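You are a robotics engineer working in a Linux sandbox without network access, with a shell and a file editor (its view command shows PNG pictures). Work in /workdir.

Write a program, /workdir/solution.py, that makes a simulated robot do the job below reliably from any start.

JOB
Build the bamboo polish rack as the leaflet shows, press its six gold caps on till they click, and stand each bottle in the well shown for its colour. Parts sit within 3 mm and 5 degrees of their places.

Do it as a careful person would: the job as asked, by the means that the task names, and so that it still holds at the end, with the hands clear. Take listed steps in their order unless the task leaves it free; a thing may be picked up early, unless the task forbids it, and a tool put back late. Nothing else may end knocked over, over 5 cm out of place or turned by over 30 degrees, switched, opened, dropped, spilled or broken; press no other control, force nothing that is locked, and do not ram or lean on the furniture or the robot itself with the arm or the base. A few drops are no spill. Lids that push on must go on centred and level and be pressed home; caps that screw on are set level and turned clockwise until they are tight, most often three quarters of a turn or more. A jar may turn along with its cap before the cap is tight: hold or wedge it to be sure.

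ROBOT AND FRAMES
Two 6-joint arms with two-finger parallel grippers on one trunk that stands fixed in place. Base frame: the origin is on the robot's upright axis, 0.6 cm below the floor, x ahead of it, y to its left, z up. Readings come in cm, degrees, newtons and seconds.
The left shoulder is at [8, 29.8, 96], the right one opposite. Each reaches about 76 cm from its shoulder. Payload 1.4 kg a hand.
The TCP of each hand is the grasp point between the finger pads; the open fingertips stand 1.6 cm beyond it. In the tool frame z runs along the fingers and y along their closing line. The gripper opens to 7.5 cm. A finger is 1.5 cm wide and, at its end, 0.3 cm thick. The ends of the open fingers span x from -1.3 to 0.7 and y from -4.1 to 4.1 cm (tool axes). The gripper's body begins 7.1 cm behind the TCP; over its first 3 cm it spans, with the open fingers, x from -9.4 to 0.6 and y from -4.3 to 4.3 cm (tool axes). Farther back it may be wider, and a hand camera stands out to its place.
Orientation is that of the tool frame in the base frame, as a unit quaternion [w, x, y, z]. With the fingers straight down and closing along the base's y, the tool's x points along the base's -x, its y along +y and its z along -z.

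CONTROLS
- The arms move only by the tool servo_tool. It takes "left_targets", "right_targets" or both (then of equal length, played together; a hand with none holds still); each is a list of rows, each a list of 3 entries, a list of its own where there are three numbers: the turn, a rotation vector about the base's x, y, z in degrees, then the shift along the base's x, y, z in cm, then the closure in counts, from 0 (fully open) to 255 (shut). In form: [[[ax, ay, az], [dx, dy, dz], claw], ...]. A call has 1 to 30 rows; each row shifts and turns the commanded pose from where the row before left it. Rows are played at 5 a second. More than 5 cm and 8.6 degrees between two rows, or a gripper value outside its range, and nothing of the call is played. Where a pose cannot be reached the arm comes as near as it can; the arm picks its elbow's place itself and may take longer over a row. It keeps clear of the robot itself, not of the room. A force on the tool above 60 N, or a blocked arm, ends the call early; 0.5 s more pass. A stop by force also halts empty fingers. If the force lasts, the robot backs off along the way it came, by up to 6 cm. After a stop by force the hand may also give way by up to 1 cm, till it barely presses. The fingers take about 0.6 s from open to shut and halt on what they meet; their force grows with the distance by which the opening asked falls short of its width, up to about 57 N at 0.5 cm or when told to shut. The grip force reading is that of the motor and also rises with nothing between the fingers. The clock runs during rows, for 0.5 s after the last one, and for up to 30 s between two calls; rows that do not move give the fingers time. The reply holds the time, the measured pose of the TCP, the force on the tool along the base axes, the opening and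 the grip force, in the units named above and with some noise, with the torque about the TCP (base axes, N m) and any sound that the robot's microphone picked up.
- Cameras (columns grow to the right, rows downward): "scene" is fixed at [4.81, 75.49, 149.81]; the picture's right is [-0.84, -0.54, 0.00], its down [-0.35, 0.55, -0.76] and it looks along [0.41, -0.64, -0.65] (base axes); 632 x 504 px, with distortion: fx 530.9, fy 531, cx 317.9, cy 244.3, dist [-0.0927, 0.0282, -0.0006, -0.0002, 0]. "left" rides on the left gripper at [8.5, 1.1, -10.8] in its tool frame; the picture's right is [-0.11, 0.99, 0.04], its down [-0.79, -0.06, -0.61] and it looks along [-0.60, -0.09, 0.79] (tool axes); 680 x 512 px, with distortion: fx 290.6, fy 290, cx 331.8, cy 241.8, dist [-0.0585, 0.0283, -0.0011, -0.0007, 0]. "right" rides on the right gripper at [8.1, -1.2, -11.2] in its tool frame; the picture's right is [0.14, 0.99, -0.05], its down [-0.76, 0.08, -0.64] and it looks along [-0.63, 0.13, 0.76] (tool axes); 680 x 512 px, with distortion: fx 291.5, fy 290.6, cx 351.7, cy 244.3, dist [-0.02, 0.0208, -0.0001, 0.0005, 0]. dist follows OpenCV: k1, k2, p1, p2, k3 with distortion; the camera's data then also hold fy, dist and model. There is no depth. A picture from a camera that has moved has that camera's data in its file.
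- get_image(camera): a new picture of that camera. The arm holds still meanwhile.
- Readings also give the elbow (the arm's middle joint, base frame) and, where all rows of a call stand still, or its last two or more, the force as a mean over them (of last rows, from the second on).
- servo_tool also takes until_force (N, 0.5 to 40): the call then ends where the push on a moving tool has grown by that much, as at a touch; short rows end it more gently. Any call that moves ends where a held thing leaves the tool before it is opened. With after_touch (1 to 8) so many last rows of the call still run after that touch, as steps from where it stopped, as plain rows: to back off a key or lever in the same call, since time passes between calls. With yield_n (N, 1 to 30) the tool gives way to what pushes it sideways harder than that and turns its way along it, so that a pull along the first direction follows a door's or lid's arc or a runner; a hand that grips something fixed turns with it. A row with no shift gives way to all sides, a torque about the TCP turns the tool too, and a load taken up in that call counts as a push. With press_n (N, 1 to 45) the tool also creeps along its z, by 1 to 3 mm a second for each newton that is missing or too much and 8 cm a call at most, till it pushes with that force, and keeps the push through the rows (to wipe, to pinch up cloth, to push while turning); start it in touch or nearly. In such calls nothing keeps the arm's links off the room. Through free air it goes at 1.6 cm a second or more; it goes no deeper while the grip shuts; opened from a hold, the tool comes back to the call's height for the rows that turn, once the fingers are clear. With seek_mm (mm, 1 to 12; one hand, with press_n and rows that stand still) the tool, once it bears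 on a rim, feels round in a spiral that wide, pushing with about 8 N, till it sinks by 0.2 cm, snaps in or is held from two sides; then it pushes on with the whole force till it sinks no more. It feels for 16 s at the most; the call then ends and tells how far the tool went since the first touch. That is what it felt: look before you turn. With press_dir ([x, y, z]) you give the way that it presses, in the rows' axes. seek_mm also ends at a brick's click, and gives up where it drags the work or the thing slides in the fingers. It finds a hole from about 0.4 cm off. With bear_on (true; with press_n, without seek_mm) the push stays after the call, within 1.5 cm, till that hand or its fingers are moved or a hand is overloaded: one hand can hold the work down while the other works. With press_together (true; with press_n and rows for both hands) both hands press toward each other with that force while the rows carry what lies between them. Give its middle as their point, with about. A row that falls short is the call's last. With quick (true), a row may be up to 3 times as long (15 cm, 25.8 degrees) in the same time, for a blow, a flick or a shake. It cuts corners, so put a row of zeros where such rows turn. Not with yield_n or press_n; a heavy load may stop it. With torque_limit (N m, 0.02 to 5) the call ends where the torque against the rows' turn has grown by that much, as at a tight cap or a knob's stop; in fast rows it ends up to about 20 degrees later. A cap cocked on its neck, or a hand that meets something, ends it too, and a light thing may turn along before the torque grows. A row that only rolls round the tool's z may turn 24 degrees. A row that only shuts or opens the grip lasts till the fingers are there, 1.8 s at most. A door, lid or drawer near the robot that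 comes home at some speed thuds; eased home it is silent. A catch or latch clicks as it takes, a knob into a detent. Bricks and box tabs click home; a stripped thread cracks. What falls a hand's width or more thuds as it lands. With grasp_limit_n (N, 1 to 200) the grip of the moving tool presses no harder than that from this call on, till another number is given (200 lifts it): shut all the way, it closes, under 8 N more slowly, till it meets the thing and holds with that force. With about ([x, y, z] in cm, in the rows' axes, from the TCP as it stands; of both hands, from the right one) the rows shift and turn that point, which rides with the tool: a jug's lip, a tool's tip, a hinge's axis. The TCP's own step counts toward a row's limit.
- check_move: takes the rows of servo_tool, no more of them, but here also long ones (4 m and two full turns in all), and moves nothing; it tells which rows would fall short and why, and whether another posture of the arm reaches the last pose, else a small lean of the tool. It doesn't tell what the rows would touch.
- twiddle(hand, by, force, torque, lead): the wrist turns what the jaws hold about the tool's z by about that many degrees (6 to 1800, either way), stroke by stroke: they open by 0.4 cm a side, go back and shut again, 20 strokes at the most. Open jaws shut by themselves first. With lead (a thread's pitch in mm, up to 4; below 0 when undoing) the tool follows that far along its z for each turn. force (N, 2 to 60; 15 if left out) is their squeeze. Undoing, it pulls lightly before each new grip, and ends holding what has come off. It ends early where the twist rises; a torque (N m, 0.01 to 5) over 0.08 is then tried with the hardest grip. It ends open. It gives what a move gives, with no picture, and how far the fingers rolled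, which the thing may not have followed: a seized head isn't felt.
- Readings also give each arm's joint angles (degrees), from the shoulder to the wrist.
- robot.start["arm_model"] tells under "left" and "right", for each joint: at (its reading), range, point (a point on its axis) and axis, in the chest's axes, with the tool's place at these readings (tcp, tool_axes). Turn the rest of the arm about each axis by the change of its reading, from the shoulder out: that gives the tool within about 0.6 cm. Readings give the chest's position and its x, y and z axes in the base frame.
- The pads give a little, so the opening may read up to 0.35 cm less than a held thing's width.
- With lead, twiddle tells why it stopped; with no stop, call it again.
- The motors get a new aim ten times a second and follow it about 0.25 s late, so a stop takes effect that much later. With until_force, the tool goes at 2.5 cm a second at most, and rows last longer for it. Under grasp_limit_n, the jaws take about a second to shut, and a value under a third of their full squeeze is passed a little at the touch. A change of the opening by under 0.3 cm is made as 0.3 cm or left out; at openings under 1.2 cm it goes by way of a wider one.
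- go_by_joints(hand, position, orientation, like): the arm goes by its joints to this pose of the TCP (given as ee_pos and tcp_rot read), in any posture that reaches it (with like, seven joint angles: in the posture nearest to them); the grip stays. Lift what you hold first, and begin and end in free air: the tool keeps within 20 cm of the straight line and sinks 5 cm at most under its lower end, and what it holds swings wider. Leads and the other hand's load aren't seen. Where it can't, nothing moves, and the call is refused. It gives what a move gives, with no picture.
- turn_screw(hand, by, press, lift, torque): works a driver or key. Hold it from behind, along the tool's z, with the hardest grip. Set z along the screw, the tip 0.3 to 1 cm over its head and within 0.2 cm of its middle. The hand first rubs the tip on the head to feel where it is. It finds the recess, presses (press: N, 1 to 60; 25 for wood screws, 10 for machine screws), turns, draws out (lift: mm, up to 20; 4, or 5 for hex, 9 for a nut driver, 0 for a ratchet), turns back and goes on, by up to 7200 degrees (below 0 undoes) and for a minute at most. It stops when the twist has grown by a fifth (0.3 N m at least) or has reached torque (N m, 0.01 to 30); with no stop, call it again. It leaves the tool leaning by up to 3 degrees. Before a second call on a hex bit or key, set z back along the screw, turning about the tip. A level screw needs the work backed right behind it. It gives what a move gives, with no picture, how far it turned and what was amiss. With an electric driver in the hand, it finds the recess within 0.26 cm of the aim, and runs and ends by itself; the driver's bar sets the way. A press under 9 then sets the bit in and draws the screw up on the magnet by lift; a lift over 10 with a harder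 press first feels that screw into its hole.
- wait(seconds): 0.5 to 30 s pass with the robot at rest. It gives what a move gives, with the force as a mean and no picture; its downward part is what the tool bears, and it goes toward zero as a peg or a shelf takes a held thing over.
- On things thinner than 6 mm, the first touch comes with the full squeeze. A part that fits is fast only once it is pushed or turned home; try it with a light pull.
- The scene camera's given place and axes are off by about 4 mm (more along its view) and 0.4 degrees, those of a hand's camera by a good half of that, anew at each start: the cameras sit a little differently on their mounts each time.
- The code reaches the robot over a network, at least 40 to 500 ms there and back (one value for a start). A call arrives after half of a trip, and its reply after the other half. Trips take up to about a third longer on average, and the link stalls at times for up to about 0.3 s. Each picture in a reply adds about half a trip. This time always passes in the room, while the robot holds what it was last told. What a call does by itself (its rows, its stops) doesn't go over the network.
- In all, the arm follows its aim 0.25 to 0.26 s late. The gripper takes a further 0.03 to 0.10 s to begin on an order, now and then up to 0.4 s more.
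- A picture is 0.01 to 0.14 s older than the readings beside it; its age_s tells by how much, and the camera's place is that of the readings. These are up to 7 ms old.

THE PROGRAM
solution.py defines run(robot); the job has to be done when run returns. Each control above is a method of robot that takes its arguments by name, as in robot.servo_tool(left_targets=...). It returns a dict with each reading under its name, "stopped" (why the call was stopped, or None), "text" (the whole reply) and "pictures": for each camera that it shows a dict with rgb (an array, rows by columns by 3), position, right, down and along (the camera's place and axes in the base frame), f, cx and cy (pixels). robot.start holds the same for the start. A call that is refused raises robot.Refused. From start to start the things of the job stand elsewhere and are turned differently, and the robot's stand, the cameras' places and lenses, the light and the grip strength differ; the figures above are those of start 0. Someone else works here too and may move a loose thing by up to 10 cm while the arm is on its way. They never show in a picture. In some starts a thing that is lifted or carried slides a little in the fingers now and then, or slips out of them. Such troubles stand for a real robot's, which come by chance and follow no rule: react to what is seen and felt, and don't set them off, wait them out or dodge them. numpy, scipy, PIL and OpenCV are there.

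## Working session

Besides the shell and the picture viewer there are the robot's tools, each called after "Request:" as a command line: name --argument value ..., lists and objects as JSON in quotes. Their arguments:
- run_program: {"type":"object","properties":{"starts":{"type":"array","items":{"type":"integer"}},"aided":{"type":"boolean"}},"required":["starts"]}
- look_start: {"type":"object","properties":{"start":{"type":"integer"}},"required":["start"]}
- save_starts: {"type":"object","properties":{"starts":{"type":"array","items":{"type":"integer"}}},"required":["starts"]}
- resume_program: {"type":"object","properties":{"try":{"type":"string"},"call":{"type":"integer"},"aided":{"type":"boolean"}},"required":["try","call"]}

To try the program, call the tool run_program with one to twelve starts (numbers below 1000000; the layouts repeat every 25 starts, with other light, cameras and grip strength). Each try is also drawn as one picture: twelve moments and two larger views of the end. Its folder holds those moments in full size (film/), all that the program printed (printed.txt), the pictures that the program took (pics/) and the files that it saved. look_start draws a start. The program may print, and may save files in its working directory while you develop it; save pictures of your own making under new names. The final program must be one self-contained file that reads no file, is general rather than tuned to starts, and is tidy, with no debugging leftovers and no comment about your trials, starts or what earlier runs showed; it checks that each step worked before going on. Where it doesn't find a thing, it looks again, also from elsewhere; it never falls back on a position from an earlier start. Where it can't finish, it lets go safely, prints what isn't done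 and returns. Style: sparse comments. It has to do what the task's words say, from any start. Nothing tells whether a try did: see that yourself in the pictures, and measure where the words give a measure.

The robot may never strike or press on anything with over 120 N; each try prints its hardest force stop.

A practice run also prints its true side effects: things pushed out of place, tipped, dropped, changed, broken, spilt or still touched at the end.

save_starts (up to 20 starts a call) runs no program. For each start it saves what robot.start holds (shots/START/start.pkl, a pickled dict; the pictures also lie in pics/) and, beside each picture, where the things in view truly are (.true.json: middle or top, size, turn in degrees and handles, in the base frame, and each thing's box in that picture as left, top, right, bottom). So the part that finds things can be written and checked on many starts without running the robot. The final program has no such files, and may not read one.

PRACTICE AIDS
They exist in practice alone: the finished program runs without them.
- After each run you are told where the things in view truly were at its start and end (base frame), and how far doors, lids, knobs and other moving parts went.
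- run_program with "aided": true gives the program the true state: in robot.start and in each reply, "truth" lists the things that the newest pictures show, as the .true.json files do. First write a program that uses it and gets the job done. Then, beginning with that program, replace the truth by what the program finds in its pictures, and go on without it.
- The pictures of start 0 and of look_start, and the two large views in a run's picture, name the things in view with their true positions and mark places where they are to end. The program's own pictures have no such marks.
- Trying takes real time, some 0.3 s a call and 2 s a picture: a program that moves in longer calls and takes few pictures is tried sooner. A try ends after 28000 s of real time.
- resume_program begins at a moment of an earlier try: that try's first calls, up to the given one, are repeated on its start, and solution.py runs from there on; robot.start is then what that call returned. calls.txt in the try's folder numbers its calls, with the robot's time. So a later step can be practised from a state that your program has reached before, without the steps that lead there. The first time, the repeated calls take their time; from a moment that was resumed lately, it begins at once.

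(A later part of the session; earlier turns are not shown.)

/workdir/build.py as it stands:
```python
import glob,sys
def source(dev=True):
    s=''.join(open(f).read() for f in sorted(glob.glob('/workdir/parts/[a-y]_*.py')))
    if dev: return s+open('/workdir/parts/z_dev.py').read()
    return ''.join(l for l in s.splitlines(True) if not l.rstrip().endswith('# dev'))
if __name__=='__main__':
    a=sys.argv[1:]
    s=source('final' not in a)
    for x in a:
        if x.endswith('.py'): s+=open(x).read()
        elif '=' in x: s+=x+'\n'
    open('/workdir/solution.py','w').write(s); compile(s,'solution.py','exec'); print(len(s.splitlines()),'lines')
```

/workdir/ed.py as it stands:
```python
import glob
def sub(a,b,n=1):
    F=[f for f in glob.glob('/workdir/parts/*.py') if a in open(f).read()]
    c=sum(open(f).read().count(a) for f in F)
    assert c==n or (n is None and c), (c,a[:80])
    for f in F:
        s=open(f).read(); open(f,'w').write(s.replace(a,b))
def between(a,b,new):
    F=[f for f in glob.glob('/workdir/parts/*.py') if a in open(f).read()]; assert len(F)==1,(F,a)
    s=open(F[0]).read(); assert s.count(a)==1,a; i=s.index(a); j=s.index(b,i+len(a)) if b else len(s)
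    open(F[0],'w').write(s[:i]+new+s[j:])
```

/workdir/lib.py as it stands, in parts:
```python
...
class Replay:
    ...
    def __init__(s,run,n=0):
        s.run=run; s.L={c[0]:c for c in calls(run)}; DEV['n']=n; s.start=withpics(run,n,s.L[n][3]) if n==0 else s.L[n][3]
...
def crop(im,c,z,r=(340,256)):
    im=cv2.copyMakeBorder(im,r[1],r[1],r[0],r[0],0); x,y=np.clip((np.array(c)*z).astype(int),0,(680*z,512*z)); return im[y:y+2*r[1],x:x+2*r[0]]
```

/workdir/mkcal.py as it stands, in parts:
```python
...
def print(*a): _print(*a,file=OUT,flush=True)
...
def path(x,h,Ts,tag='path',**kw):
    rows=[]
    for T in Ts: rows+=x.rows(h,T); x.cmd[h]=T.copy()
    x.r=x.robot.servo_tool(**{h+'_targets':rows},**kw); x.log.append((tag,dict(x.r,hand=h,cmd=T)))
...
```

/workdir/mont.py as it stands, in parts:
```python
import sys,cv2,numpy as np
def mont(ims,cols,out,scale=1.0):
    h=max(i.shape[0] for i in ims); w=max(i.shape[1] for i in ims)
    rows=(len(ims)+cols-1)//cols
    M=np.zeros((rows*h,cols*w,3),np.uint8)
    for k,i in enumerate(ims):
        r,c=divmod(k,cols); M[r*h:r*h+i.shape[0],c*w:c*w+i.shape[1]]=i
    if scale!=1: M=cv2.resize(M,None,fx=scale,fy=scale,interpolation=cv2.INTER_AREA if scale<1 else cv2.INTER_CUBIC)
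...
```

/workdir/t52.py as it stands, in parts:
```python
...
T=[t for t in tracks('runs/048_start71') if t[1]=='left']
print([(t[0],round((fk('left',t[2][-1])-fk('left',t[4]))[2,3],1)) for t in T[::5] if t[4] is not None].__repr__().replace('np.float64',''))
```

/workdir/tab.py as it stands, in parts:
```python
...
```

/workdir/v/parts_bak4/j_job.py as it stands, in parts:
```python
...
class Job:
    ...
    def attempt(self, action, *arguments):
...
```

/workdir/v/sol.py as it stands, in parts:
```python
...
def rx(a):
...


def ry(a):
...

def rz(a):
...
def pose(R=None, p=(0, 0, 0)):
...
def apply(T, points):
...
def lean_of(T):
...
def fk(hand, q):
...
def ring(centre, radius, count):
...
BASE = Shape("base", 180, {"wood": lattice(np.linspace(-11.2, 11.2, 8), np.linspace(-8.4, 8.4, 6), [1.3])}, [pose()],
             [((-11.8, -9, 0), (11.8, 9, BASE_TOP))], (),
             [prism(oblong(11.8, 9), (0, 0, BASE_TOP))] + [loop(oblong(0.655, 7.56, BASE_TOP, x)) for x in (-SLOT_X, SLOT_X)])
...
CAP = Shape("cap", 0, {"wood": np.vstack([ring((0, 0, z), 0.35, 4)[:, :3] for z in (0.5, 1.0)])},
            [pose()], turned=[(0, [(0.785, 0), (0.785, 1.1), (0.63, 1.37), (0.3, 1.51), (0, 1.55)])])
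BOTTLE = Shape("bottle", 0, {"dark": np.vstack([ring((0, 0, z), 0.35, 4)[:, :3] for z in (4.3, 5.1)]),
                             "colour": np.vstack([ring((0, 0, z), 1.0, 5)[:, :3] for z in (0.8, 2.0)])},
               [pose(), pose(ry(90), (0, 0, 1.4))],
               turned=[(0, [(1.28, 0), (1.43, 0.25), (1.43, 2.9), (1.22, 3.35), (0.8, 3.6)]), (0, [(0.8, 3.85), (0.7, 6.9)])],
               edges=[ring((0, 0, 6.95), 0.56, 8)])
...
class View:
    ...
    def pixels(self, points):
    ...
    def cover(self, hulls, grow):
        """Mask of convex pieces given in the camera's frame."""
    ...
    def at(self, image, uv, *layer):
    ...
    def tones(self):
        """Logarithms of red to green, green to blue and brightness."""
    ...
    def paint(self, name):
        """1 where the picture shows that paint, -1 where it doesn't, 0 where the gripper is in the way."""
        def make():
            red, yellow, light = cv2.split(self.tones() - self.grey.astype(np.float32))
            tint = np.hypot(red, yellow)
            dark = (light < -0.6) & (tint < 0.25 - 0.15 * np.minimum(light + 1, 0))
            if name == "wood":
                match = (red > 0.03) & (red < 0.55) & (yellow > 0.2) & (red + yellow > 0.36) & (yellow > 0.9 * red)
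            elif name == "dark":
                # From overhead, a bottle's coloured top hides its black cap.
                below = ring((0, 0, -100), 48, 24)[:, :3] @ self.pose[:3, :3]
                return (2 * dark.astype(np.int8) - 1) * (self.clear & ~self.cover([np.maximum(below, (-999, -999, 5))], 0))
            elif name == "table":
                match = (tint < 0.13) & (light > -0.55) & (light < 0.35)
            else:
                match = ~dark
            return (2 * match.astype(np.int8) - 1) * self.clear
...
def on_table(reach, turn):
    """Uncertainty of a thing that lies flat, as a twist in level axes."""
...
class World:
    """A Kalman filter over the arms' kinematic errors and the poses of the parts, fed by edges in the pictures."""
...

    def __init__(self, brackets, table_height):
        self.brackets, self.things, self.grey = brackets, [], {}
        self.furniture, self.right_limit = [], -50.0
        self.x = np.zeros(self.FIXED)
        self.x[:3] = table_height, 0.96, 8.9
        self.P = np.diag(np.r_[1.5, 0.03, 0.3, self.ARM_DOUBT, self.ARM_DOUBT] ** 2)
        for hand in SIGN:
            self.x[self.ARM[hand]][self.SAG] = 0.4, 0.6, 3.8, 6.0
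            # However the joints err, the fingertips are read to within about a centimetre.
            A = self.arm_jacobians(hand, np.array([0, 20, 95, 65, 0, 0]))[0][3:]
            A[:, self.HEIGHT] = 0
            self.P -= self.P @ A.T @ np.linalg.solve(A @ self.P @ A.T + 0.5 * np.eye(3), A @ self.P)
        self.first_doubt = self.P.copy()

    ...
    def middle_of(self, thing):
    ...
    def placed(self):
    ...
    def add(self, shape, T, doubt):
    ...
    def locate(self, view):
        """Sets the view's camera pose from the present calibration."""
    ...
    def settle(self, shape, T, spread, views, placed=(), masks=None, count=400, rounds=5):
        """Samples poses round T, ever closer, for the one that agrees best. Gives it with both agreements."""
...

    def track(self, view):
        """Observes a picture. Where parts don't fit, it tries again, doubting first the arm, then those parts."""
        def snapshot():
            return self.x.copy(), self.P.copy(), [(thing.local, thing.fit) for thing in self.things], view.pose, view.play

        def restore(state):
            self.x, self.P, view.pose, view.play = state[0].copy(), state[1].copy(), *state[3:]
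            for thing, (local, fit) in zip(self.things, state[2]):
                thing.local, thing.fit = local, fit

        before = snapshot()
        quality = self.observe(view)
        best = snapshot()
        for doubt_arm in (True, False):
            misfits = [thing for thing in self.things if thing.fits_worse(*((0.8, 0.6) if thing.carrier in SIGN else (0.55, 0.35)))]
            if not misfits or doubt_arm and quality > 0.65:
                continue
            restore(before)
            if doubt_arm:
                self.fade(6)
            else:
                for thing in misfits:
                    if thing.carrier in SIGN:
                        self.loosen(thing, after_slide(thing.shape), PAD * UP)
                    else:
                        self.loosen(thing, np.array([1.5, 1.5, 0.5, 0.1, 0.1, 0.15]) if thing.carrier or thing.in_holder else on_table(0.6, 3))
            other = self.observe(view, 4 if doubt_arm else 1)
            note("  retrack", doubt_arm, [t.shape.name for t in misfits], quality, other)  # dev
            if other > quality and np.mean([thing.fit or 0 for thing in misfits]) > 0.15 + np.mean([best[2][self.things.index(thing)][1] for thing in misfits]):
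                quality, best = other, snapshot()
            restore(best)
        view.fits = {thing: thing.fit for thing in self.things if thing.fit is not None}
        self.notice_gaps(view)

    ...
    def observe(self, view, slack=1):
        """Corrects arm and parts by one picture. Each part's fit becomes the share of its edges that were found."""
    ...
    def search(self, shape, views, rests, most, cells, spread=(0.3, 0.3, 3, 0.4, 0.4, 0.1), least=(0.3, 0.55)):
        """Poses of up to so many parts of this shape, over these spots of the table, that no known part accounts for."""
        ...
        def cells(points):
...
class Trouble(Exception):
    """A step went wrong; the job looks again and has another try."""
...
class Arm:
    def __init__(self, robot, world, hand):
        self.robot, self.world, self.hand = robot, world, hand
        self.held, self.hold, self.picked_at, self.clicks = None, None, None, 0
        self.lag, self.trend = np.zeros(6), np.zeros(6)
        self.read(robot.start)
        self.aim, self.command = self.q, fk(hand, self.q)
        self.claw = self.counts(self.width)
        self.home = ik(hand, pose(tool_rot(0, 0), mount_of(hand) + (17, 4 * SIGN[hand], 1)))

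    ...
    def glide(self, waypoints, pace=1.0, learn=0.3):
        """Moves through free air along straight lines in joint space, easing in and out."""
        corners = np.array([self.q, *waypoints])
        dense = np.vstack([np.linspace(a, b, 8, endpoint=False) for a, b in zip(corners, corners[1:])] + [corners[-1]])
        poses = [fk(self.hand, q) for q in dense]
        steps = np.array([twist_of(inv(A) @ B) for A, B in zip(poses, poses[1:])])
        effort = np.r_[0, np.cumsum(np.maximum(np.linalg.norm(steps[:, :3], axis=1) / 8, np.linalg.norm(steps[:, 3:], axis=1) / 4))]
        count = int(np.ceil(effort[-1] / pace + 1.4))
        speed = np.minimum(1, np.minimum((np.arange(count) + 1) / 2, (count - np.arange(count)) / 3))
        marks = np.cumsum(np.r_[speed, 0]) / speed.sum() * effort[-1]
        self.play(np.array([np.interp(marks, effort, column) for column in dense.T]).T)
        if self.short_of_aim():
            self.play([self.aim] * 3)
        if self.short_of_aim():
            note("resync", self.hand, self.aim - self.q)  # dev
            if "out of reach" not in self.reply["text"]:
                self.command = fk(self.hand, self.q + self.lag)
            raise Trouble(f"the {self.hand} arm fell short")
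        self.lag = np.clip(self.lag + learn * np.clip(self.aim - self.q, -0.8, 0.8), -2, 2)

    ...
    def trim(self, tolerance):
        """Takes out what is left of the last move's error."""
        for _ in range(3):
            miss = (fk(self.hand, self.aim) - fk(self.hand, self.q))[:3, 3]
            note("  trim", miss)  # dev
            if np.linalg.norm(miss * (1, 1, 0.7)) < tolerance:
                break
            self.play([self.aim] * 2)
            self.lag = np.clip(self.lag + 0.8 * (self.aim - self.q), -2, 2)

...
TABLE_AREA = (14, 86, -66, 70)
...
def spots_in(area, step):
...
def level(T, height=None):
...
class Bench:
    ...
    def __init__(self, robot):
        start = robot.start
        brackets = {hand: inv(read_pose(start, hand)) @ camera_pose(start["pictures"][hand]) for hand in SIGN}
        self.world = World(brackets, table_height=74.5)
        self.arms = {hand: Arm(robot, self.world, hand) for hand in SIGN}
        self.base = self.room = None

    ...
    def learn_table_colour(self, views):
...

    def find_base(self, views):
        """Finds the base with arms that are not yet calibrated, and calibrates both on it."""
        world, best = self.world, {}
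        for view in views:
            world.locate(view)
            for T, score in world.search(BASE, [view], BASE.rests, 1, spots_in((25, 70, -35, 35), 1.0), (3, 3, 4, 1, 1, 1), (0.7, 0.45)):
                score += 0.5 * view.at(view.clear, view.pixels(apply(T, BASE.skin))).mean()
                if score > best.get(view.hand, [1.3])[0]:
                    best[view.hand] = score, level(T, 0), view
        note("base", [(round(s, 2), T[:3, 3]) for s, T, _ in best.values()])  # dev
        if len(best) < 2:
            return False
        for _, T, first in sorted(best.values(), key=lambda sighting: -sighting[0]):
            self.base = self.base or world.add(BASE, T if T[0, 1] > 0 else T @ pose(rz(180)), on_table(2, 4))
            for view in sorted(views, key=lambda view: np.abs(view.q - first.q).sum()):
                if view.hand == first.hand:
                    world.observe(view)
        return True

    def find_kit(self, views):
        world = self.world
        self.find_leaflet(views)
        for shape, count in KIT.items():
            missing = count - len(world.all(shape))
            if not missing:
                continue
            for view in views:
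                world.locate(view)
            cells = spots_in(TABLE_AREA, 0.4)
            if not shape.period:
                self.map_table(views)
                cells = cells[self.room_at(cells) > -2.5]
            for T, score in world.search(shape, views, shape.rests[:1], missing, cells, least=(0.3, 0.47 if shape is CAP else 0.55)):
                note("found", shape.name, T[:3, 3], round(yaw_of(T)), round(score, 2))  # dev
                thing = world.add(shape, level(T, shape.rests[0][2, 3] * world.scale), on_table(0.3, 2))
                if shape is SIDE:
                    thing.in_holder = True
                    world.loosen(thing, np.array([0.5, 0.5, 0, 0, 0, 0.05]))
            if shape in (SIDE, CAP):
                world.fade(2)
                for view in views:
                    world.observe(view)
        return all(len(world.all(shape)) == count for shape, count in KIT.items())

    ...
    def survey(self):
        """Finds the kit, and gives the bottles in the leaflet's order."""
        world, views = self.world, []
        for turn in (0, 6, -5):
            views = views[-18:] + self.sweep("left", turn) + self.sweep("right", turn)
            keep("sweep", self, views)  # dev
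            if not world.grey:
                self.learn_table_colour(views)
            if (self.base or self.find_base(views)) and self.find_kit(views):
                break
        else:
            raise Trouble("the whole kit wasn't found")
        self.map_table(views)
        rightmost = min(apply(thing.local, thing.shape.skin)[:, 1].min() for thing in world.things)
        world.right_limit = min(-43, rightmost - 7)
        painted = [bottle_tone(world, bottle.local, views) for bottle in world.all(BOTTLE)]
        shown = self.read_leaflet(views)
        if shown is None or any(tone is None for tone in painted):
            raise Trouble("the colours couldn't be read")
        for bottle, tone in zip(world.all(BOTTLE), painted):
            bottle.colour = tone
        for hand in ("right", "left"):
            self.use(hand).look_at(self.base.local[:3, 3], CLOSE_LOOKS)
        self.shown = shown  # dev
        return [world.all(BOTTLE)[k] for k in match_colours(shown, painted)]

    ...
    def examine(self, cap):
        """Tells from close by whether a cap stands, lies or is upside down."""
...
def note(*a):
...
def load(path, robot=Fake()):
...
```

View /workdir/v/m.png

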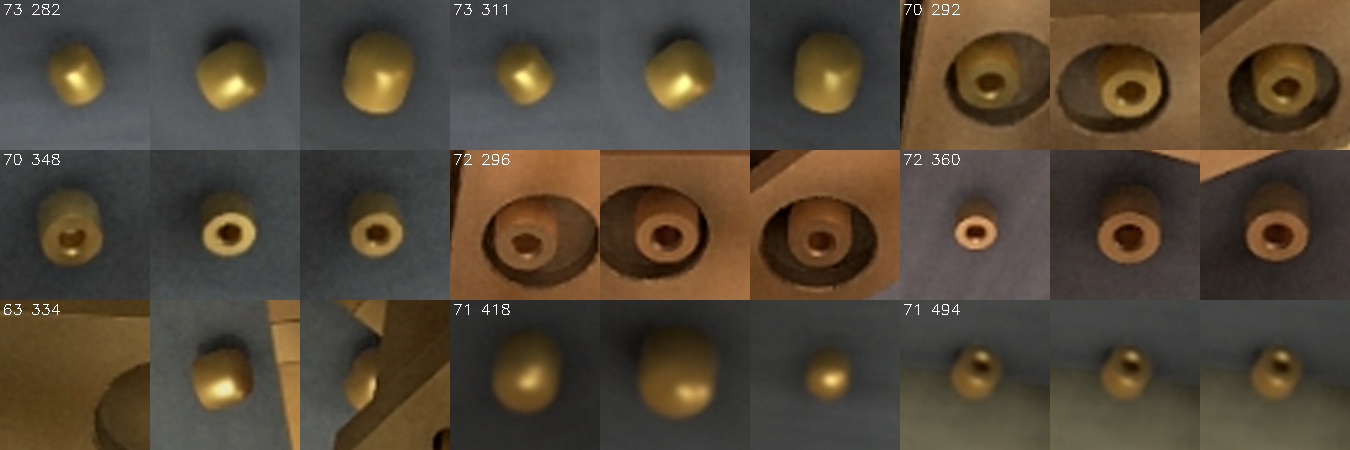

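```bash
cd /workdir && cp -r parts v/parts_bak5
cat > e1.py <<'E'
from ed import *
between('''    def track(self, view):''','''        before = snapshot()''','''    def snapshot(self, views):
        return self.x.copy(), self.P.copy(), [(thing.local, thing.fit) for thing in self.things], {view: (view.pose, view.play) for view in views}

    def restore(self, state):
        self.x, self.P = state[0].copy(), state[1].copy()
        for thing, (local, fit) in zip(self.things, state[2]):
            thing.local, thing.fit = local, fit
        for view, (camera, play) in state[3].items():
            view.pose, view.play = camera, play

    def track(self, view):
        """Observes a picture. Where parts don't fit, it tries again, doubting first the arm, then those parts."""
''')
sub('''        before = snapshot()
        quality = self.observe(view)
        best = snapshot()''','''        before = self.snapshot([view])
        quality = self.observe(view)
        best = self.snapshot([view])''')
sub("            restore(before)","            self.restore(before)")
sub('''other, snapshot()
            restore(best)''','''other, self.snapshot([view])
            self.restore(best)''')
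between('''    def find_base(self, views):''','''    def find_kit(self''','''    def find_base(self, views):
        """Finds the base with arms that are not yet calibrated, and calibrates both on it."""
        world, sightings = self.world, []
        for view in views:
            world.locate(view)
            for T, score in world.search(BASE, [view], BASE.rests, 1, spots_in((25, 70, -35, 35), 1.0), (3, 3, 4, 1, 1, 1), (0.7, 0.45)):
                score += 0.5 * view.at(view.clear, view.pixels(apply(T, BASE.skin))).mean()
                if score > 1.3:
                    sightings.append((score - np.linalg.norm((T - view.pose)[:3, 3]) / 100, level(T, 0), view))
        sightings.sort(key=lambda sighting: -sighting[0])
        note("base", [(round(s, 2), T[:2, 3], views.index(v)) for s, T, v in sightings])  # dev
        hands = list(dict.fromkeys(view.hand for _, _, view in sightings))
        if len(hands) < 2:
            return False
        T = sightings[0][1]
        self.base = world.add(BASE, T if T[0, 1] > 0 else T @ pose(rz(180)), on_table(2, 4))
        for hand in hands:
            self.calibrate([view for view in views if view.hand == hand], [view for _, _, view in sightings if view.hand == hand])
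        return True

    def calibrate(self, views, sighted):
        """Fits one arm to its views of the base, beginning with one clear view after another till all agree."""
        world, attempts = self.world, []
        before = world.snapshot(views)
        for first in sighted[:5]:
            world.restore(before)
            fits = [world.observe(view) for view in sorted(views, key=lambda view: (view not in sighted, np.abs(view.q - first.q).sum()))]
            note("calibrate", np.array(fits))  # dev
            attempts.append((np.square(fits).sum(), world.snapshot(views)))
            if np.mean(np.array(fits) > 0.85) > 0.75:
                break
        world.restore(max(attempts, key=lambda attempt: attempt[0])[1])

''')
E
python3 e1.py; cat > t50.py <<'E'
from lib import *
f='runs/048_start66/state/038_sweep.pkl'
b,views=load(f); b.learn_table_colour(views)
w=b.world
b.find_base(views); print(b.find_kit(views))
E
time python3 t50.py | sed 's/np.float64//g;s/array//g'
```

```text
[0] base [((1.56), ([45.53, -5.09]), 15), ((1.44), ([43.85, -7.43]), 7), ((1.39), ([43.75, -7.25]), 6), ((1.36), ([45.55, -6.  ]), 14), ((1.35), ([45.56, -6.15]), 13), ((1.34), ([45.12, -4.64]), 16), ((1.3), ([45.27, -6.16]), 10), ((1.3), ([45.87, -4.66]), 17), ((1.25), ([45.15, -6.26]), 11), ((1.25), ([43.6 , -7.49]), 0), ((1.23), ([43.99, -7.69]), 8), ((1.22), ([43.55, -7.96]), 4), ((1.21), ([42.85, -6.33]), 2), ((1.21), ([43.5 , -7.35]), 9), ((1.2), ([44.93, -7.08]), 12), ((1.04), ([43.66, -7.22]), 5), ((0.93), ([43.13, -6.23]), 3)]
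[0] calibrate [1.   0.97 0.98 0.96 0.96 0.99 0.98 1.  ]
[0] calibrate [0.99 0.95 0.86 0.95 0.97 0.98 0.   0.   0.   0.69]
[0] calibrate [0.97 0.86 0.95 0.99 0.97 0.98 0.   0.   0.   0.71]
[0] calibrate [0.   0.97 0.   0.94 0.85 0.96 0.   0.99 0.99 0.72]
[0] calibrate [0.96 0.97 0.96 0.85 0.99 0.   0.98 0.   0.   0.71]
[0] calibrate [0.99 0.95 0.88 0.   0.97 0.95 0.99 0.   0.   0.72]
[0] found shelf [ 35.74 -31.3   -0.07] 86 1.35
[0] found shelf [ 28.35 -33.95  -0.01] 94 1.34
[0] found shelf [ 42.91 -34.49  -0.13] 78 1.33
[0] found side [53.17 23.1   0.58] -176 1.32
[0] found side [58.17 23.44  0.58] -176 1.27
[0] found bottle [48.18 38.15  0.12] 5 1.34
[0] found bottle [41.55 26.85  0.1 ] -7 1.33
[0] found bottle [32.84 10.81  0.04] -7 1.3
[0] found bottle [39.88 14.96 -0.01] -1 1.29
[0] found bottle [32.2  30.89  0.02] -7 1.27
[0] found bottle [33.54 21.99  0.05] -2 1.27
[0] found bottle [41.2  34.26  0.06] 0 1.26
[0] found bottle [29.51 18.24  0.01] 0 1.25
[0] found bottle [27.96 24.74 -0.03] -5 1.23
[0] found cap [ 56.6  -33.78   0.09] 2 1.32
[0] found cap [ 60.55 -29.36   0.08] 2 1.28
[0] found cap [ 60.77 -45.13  -0.1 ] -2 1.27
[0] found cap [ 56.   -23.24   0.09] -2 1.24
[0] found cap [ 62.6  -34.7    0.24] 0 1.24
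[0] found cap [ 51.72 -24.49   0.04] 1 1.21
True
real	0m11.774s
user	0m14.446s
sys	0m0.243s
```

```bash
cd /workdir && grep -n "def calibrate" -A 14 parts/g_survey.py && sed -n 1,58p parts/b_shapes.py
```

```text
91:    def calibrate(self, views, sighted):
92-        """Fits one arm to its views of the base, beginning with one clear view after another till all agree."""
93-        world, attempts = self.world, []
94-        before = world.snapshot(views)
95-        for first in sighted[:5]:
96-            world.restore(before)
97-            fits = [world.observe(view) for view in sorted(views, key=lambda view: (view not in sighted, np.abs(view.q - first.q).sum()))]
98-            note("calibrate", np.array(fits))  # dev
99-            attempts.append((np.square(fits).sum(), world.snapshot(views)))
100-            if np.mean(np.array(fits) > 0.85) > 0.75:
101-                break
102-        world.restore(max(attempts, key=lambda attempt: attempt[0])[1])
103-
104-    def find_kit(self, views):
105-        world = self.world


# ---------------------------------------------------------------- the parts, at their nominal size

BASE_TOP, SLOT_FLOOR, SLOT_X = 1.7, 0.7, 9.4
ROW_Y, STEP_TOP, PEG_HEIGHT, PEG_RADIUS = (-5.0, 0.0, 5.0), (2.8, 5.4, 8.0), 1.95, 0.3
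SHELF_TOP, WELL_FLOOR, WELL_X = 1.2, 0.4, (-5.0, 0.0, 5.0)
CAP_TOP, BOTTLE_RADIUS = 1.55, 1.45
HOLDER_TOP = 0.5
PAD, FINGERTIPS = 1.0, np.array([0.05, 0, 1.6])


def line(a, b):
    a, b = np.array(a, float), np.array(b, float)
    count = max(2, int(np.linalg.norm(b - a) / 0.7))
    along = (np.arange(count)[:, None] + 0.5) / count * 0.92 + 0.04
    return np.hstack([a + along * (b - a), np.tile(unit(b - a), (count, 1))])


def loop(corners):
    return np.vstack([line(a, b) for a, b in zip(corners, np.roll(corners, 1, 0))])


def prism(corners, depth):
    corners = np.array(corners, float)
    return np.vstack([loop(corners), loop(corners + depth)] + [line(c, c + depth) for c in corners])


def oblong(half_x, half_y, z=0.0, x=0.0):
    return [(x - half_x, -half_y, z), (x + half_x, -half_y, z), (x + half_x, half_y, z), (x - half_x, half_y, z)]


def ring(centre, radius, count):
    a = np.arange(count) * 2 * np.pi / count
    return np.c_[np.array(centre) + radius * np.c_[np.cos(a), np.sin(a), 0 * a], -np.sin(a), np.cos(a), 0 * a]


class Shape:
    """A kind of part: boxes and turned pieces, its sharp edges, inner points by paint, and the ways it can rest."""

    def __init__(self, name, period, core, rests, boxes=(), turned=(), edges=()):
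        self.name, self.period, self.core, self.rests = name, period, core, rests
        self.edges = np.vstack([np.zeros((0, 6)), *edges])
        self.turned = [(np.array([0, y, 0.0]), np.array(profile)) for y, profile in turned]
        solids = [(*low, *high, False) for low, high in boxes]
        for (_, y, _), profile in self.turned:
            r = profile[:, 0].max()
            solids.append((-r, y - r, profile[0, 1], r, y + r, profile[-1, 1], True))
        solids = np.array(solids, float)
        self.centres, self.halves = (solids[:, :3] + solids[:, 3:6]) / 2, (solids[:, 3:6] - solids[:, :3]) / 2
        self.is_round = solids[:, 6] > 0
        self.hulls = [lattice(*zip(low, high)) for low, high in boxes]
        self.hulls += [np.vstack([ring(foot + UP * z, r, 8)[:, :3] for r, z in profile]) for foot, profile in self.turned]
        self.skin = np.vstack(self.hulls + [self.edges[::2, :3]])
        self.middle = (self.skin.min(0) + self.skin.max(0)) / 2
        self.radius = np.linalg.norm(self.skin - self.middle, axis=1).max()

    def outline(self, eye):
```

```bash
cd /workdir && cat > e1.py <<'E'
from ed import *
sub("            if np.mean(np.array(fits) > 0.85) > 0.75:","            if sum(fit > 0.8 for fit in fits) >= max(4, np.count_nonzero(fits) - 1):")
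sub('''    def __init__(self, brackets, table_height):
        self.brackets, self.things, self.grey = brackets, [], {}
        self.furniture, self.right_limit = [], -50.0
        self.x = np.zeros(self.FIXED)
        self.x[:3] = table_height, 0.96, 8.9''','''    def __init__(self, brackets):
        self.brackets = brackets
        self.forget()

    def forget(self):
        self.things, self.grey, self.furniture, self.right_limit = [], {}, [], -50.0
        self.x = np.zeros(self.FIXED)
        self.x[:3] = 74.5, 0.96, 8.9''')
sub("World(brackets, table_height=74.5)","World(brackets)")
sub('''        world, views = self.world, []
        for turn in (0, 6, -5):''','''        world, views, self.base = self.world, [], None
        world.forget()
        for turn in (0, 6, -5):''')
sub('''            if "out of reach" not in self.reply["text"]:
                self.command = fk(self.hand, self.q + self.lag)
            raise Trouble(f"the {self.hand} arm fell short")
        self.lag =''','''            self.lag, self.shortfalls = np.zeros(6), self.shortfalls + 1
            if self.shortfalls > 1 and "out of reach" not in self.reply["text"]:
                self.command = fk(self.hand, self.q)
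            raise Trouble(f"the {self.hand} arm fell short")
        self.shortfalls = 0
        self.lag =''')
sub('''        self.held, self.hold, self.picked_at, self.clicks = None, None, None, 0
''','''        self.held = self.hold = self.picked_at = None
        self.clicks = self.shortfalls = 0
''')
sub('''"""Takes out what is left of the last move's error."""''','''"""Takes out what friction has left of the last move's error. A larger one means that the hand touches something."""''')
sub("            if np.linalg.norm(miss * (1, 1, 0.7)) < tolerance:","            if not tolerance < np.linalg.norm(miss * (1, 1, 0.7)) < 0.8:")
E
python3 e1.py; cat > t53.py <<'E'
from lib import *
ims=[]
def bore(w,T,v):
    inner,outer=(v.at(v.tones()[...,2],v.pixels(apply(T,ring((0,0,0),r*w.scale,12)[:,:3]))) for r in (.17,.57))
    return np.percentile(outer,25)-np.median(inner)
F=sorted(glob.glob('runs/048*/state/*examine.pkl'))
for f in F:
    b,cap,views=load(f); w=b.world
    if not views: continue
    middle=w.middle_of(cap); cap.lost=True
    turns=[np.eye(3),rx(180)]+[rz(y)@ry(90) for y in range(0,360,30)]
    R=[[w.settle(CAP,pose(r,middle-r@CAP.middle*w.scale),np.diag([0,0,0,.15,.15,.15])**2,[v],w.placed(),count=160,rounds=4) for v in views] for r in turns]
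    S=np.array([np.mean([x[2] for x in r]) for r in R])
    print(f[10:12+12],middle,S[:2],S[2:].max().round(2),S[2:].argmax()*30,'bore',np.array([bore(w,x[0],v) for x,v in zip(R[1],views)]))
    v=views[-1]; im=crop(cv2.resize(v.rgb[...,::-1],None,fx=3,fy=3,interpolation=cv2.INTER_CUBIC),v.pixels(middle),3,(60,60)).copy()
    cv2.putText(im,f[14:16]+' '+f[23:26],(2,14),0,.5,(255,255,255)); ims.append(im)
ims+=[ims[0]*0]*(-len(ims)%12)
cv2.imwrite('v/m.png',np.vstack([np.hstack(ims[k:k+12]) for k in range(0,len(ims),12)]))
E
python3 t53.py
```

```text
tart63/state/3 [48.44 -6.78  1.8 ] [0.24 0.28] 0.44 150 bore [-0.03 -0.38 -0.21]
tart63/state/3 [51.   -4.01  0.78] [0.51 0.5 ] 0.56 0 bore [-0.03 -0.59 -0.49]
tart70/state/2 [42.42  7.12  6.92] [0.69 0.74] 0.85 90 bore [-0.45 -0.26 -0.7 ]
tart70/state/2 [41.88  7.05  7.33] [0.87 0.81] 0.77 330 bore [0.32 0.47 0.65]
tart70/state/3 [38.04 18.08  0.84] [0.75 0.75] 0.61 330 bore [0.28 0.63 0.78]
tart70/state/4 [35.6  20.15  0.91] [0.76 0.71] 0.62 0 bore [0.6  0.66 0.99]
tart70/state/4 [35.81 20.26  0.88] [0.71 0.71] 0.63 0 bore [0.86 0.99 0.67]
tart70/state/5 [37.82 17.91  0.89] [0.9  0.85] 0.72 300 bore [0.33 1.07 1.04]
tart70/state/5 [37.88 18.07  0.88] [0.9  0.88] 0.73 300 bore [0.29 0.82 0.88]
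tart70/state/6 [37.93 20.14  0.88] [0.86 0.85] 0.72 330 bore [0.41 0.97 0.8 ]
tart71/state/4 [ 64.64 -34.43   0.75] [0.87 0.85] 0.74 150 bore [-0.29 -0.3  -0.52]
tart71/state/4 [ 80.17 -36.15   0.76] [0.82 0.79] 0.88 150 bore [-0.2]
tart71/state/5 [41.57  1.11  7.25] [0.53 0.45] 0.64 240 bore [-0.27 -0.17 -0.13]
tart71/state/5 [40.65 -2.91  7.36] [0.52 0.45] 0.58 120 bore [-0.21 -0.75 -0.7 ]
tart71/state/5 [36.87  2.58  4.87] [0.49 0.44] 0.59 90 bore [-0.14 -0.7  -0.43]
tart71/state/5 [35.72 -2.71  4.9 ] [0.51 0.49] 0.53 120 bore [-0.16 -0.67 -0.62]
tart71/state/6 [40.75  1.39  7.44] [0.52 0.5 ] 0.55 240 bore [-0.24 -0.32 -0.18]
tart71/state/6 [40.73 -3.03  7.36] [0.47 0.42] 0.55 300 bore [-0.48 -0.81 -0.47]
tart71/state/6 [40.18 -2.95  7.63] [0.49 0.47] 0.49 60 bore [-0.56 -0.6  -0.69]
tart71/state/6 [41.54  1.93  7.36] [0.51 0.48] 0.62 120 bore [-0.34 -0.59 -0.4 ]
tart71/state/6 [35.3  -3.34  5.16] [0.46 0.44] 0.51 120 bore [-0.13 -0.72 -0.23]
tart72/state/2 [43.32  7.03  9.2 ] [0.54 0.51] 0.64 60 bore [-0.28 -0.42 -0.3 ]
tart72/state/2 [43.61  2.08  9.28] [0.6 0.6] 0.65 60 bore [ 0.14 -0.24  0.72]
tart72/state/2 [42.5   2.69  9.48] [0.91 0.88] 0.76 150 bore [0.52 0.91 0.45]
tart72/state/3 [51.83 12.19  0.88] [0.61 0.6 ] 0.51 330 bore [0.62 0.85 0.87]
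tart73/state/2 [53.25 -1.54  0.75] [0.84 0.82] 0.9 210 bore [-0.4  -0.57 -0.32]
tart73/state/3 [53.67 -1.87  0.74] [0.82 0.82] 0.91 210 bore [-0.57 -0.61 -0.32]
tart73/state/3 [54.28 -1.95  0.76] [0.83 0.85] 0.87 210 bore [-0.58 -0.5  -0.44]
tart73/state/3 [54.38 -1.95  0.75] [0.79 0.79] 0.89 210 bore [-0.28 -0.49 -0.37]
tart74/state/3 [44.86 -5.05  9.94] [0.47 0.46] 0.53 120 bore [-0.14 -0.62 -0.54]
tart74/state/3 [45.22 -4.68  9.6 ] [0.48 0.49] 0.64 150 bore [-0.42 -0.35 -0.49]
tart74/state/3 [44.93  0.21  9.64] [0.49 0.47] 0.69 300 bore [-0.38 -0.56 -0.16]
tart74/state/3 [35.66 -5.91  4.61] [0.59 0.58] 0.69 120 bore [-0.2  -0.21 -0.14]
tart74/state/4 [35.26 -6.13  4.63] [0.59 0.55] 0.67 120 bore [-0.25 -0.22 -0.21]
tart74/state/4 [34.57 -0.79  4.96] [0.48 0.45] 0.54 90 bore [-0.54 -0.68 -0.67]
tart74/state/5 [ 62.81 -13.89   0.79] [0.73 0.73] 0.79 120 bore [-0.26 -0.37 -0.35]
tart74/state/5 [ 57.03 -41.48   0.76] [0.93 0.91] 0.77 210 bore [-0.5  -0.39 -0.35]
tart74/state/6 [ 52.73 -36.28   0.75] [0.91 0.89] 0.76 30 bore [-0.53 -0.17 -0.26]
tart74/state/7 [ 49.02 -36.14   0.77] [0.94 0.91] 0.75 0 bore [-0.49 -0.22 -0.28]
tart74/state/7 [ 47.   -36.12   0.79] [0.93 0.91] 0.76 30 bore [-0.54 -0.2  -0.35]
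tart74/state/8 [ 42.87 -34.14   0.76] [0.91 0.9 ] 0.76 30 bore [-0.49 -0.28 -0.31]
tart74/state/9 [ 40.89 -34.14   0.79] [0.92 0.89] 0.75 30 bore [-0.55 -0.34 -0.36]
```

View /workdir/v/m.png

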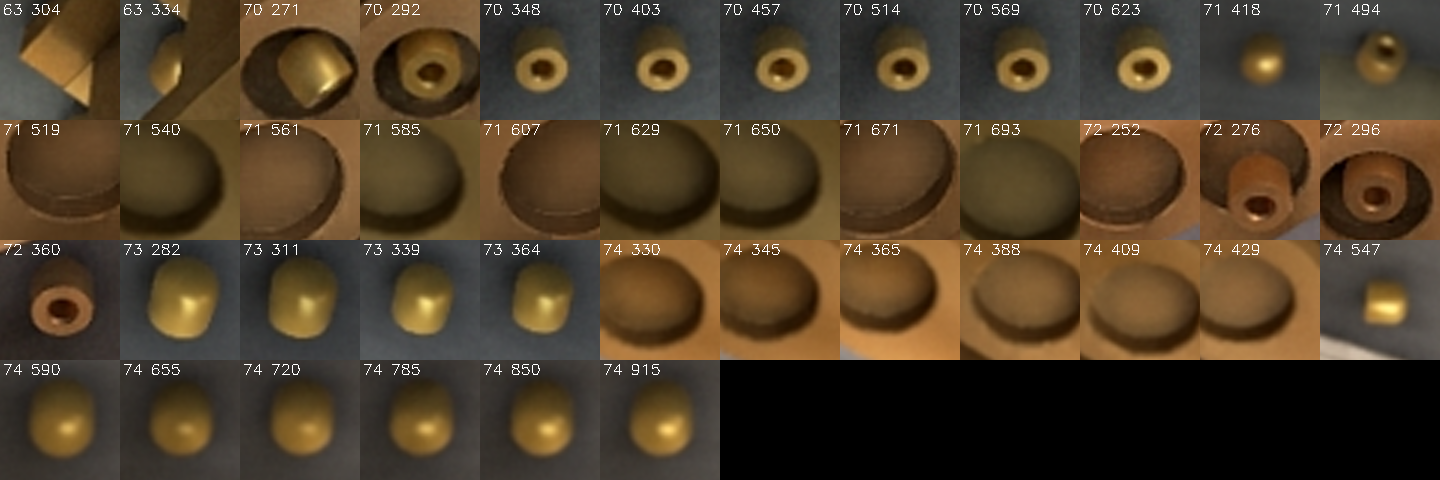

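```bash
cd /workdir && awk -F'[][]' '$2>=470 && $2<=625' runs/048_start74/out.txt | grep -v -E "trim|  fit|retrack|slid" | sed -E 's/np.float64//g; s/ +/ /g; s/array//g; s/asked.*//' | cut -c1-130 | head -44; cat > t54.py <<'E'
from lib import *
import sys
run=sys.argv[1]; ims=[]
for n in sys.argv[2:]:
    F=sorted(glob.glob(f'runs/{run}/ov/*.jpg')); f=min(F,key=lambda f:abs(int(os.path.basename(f)[:-4])-int(n))); im=cv2.imread(f)[:400,90:590]; cv2.putText(im,os.path.basename(f),(2,14),0,.5,(255,255,255)); ims.append(im)
cv2.imwrite('v/m.png',np.hstack(ims))
E
sed -i 's/^from lib import \*/import cv2,glob,os,numpy as np/' t54.py; cp t54.py o3.py; python3 o3.py 048_start74 604 611 81
```

```text
[490] TEXT ['right hand out of reach, approached as far as the arm can: row 1 (row 1: joint 4 at its end (1 is at the shoulder); s
[491] resync right [ -8.63 -17.42 28.62 -12.15 -4.25 -51.52]
[491] TROUBLE the right arm fell short
[497] refound tumbled? 0.9 []
[504] refound tumbled? 0.9 []
[541] refound tumbled? 1.05 []
[541] refound cap 20 [35.29 -0.39 4.95] [ 62.73 -14.09 0.14] 0.15 1.05
[547] refound posture [0.72 0.72] 0.86 105
[547] CARRY cap 19 [2, -1] right tilt 24 [0. 0. 1.09] 0.12 0.36 True
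[549] before grip 1.0 0.03
[554] grip 1.43 1.56 53.6
[562] at [ 0.17 0.6 -0.3 ] [-0.14 0.13 -0.01] F [-2.6, -2.7, -0.3] 
[565] seated [ 0.06 0.5 -0.19 -0.19 0.17 0.03] 0.92
[565] CARRY cap 16 [2, 1] right tilt 12 [0. 0. 1.01] 0.08 0.17 True
[567] before grip 1.0 0.06
[571] grip 1.46 1.56 54.0
[574] TEXT DROP cap [ 55.9 -32.22 12.66] [([68.3, -42.2, 75.8], 0)]
[574] TROUBLE dropped
[577] resync right [ -8.85 -5.59 11.16 -8.44 -5.15 -51.4 ]
[577] TROUBLE the right arm fell short
[584] refound cap 16 [ 56.48 -32.32 11.73] [ 57.13 -41.44 -0.13] 0.38 1.32
[590] refound posture [0.93 0.91] 0.78 210
[590] CARRY cap 16 [2, 1] right tilt 12 [0. 0. 1.01] 0.05 0.18 True
[592] before grip 1.0 0.01
[597] grip 1.46 1.55 53.8
[608] at [-0.15 0.09 0.08] [ 0.17 -0.53 0.45] F [-4.8, -1.8, 2.3] 
[608] MISFIT cap
[620] at [-0.29 -0.26 -0.08] [ 0.42 -0.38 -0.27] F [-3.9, -1.4, -0.1] 
[620] MISFIT cap
```

View /workdir/v/m.png

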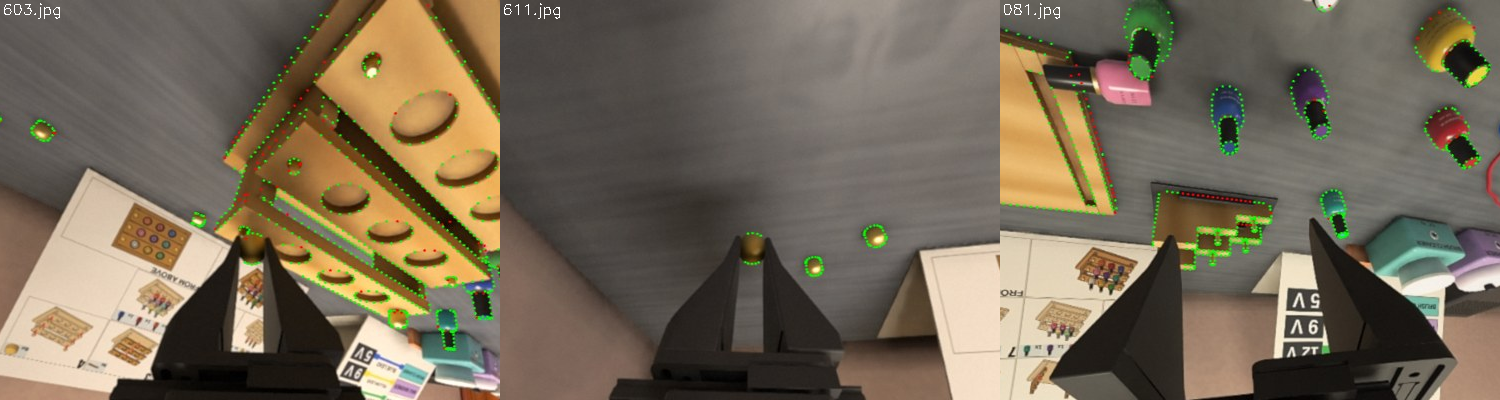

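```bash
cd /workdir && cat > t55.py <<'E'
from lib import *
b,th,views=load('runs/048_start74/state/081_search.pkl'); w=b.world
for v in views: w.locate(v)
last=w.middle_of(th); cells=spots_in(TABLE_AREA,.4); cells=cells[np.linalg.norm((cells-last)[:,:2],axis=1)<18]
st=World.settle; out=[]
def s(*a,**k):
    r=st(*a,**k); out.append(r); return r
World.settle=s
for spread in [(0.3,0.3,3,.4,.4,.1),(5,5,5,.4,.4,.3)]:
    out.clear(); t=time.time()
    print([(T[:3,3],lean_of(T),s) for T,s in w.search(BOTTLE,views,BOTTLE.rests,3,cells,spread,(.3,.5))],time.time()-t)
    for T,p,e in sorted(out,key=lambda r:-r[2]-.5*r[1])[:4]: print('  ',T[:3,3],round(lean_of(T)),round(p,2),round(e,2))
E
python3 t55.py
```

```text
[] 0.09521007537841797
[] 0.011658191680908203
```

```bash
cd /workdir && cat > e1.py <<'E'
from ed import *
sub("                return (2 * dark.astype(np.int8) - 1) * (self.clear & ~self.cover([np.maximum(below, (-999, -999, 5))], 0))",
"                return (2 * dark.astype(np.int8) - 1) * (self.clear & (dark | ~self.cover([np.maximum(below, (-999, -999, 5))], 0)))")
E
python3 e1.py; python3 t55.py; cat >> t55.py <<'E'
cv2.imwrite('v/m.png',np.hstack([cv2.resize(np.where(v.paint('dark')[...,None]>0,(0,0,255),np.where(v.paint('dark')[...,None]==0,v.rgb[...,::-1]//2+(100,0,0),v.rgb[...,::-1])).astype(np.uint8),None,fx=.7,fy=.7) for v in views]))
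E
python3 t55.py >/dev/null
```

```text
[] 0.0975198745727539
[] 0.01094198226928711
```

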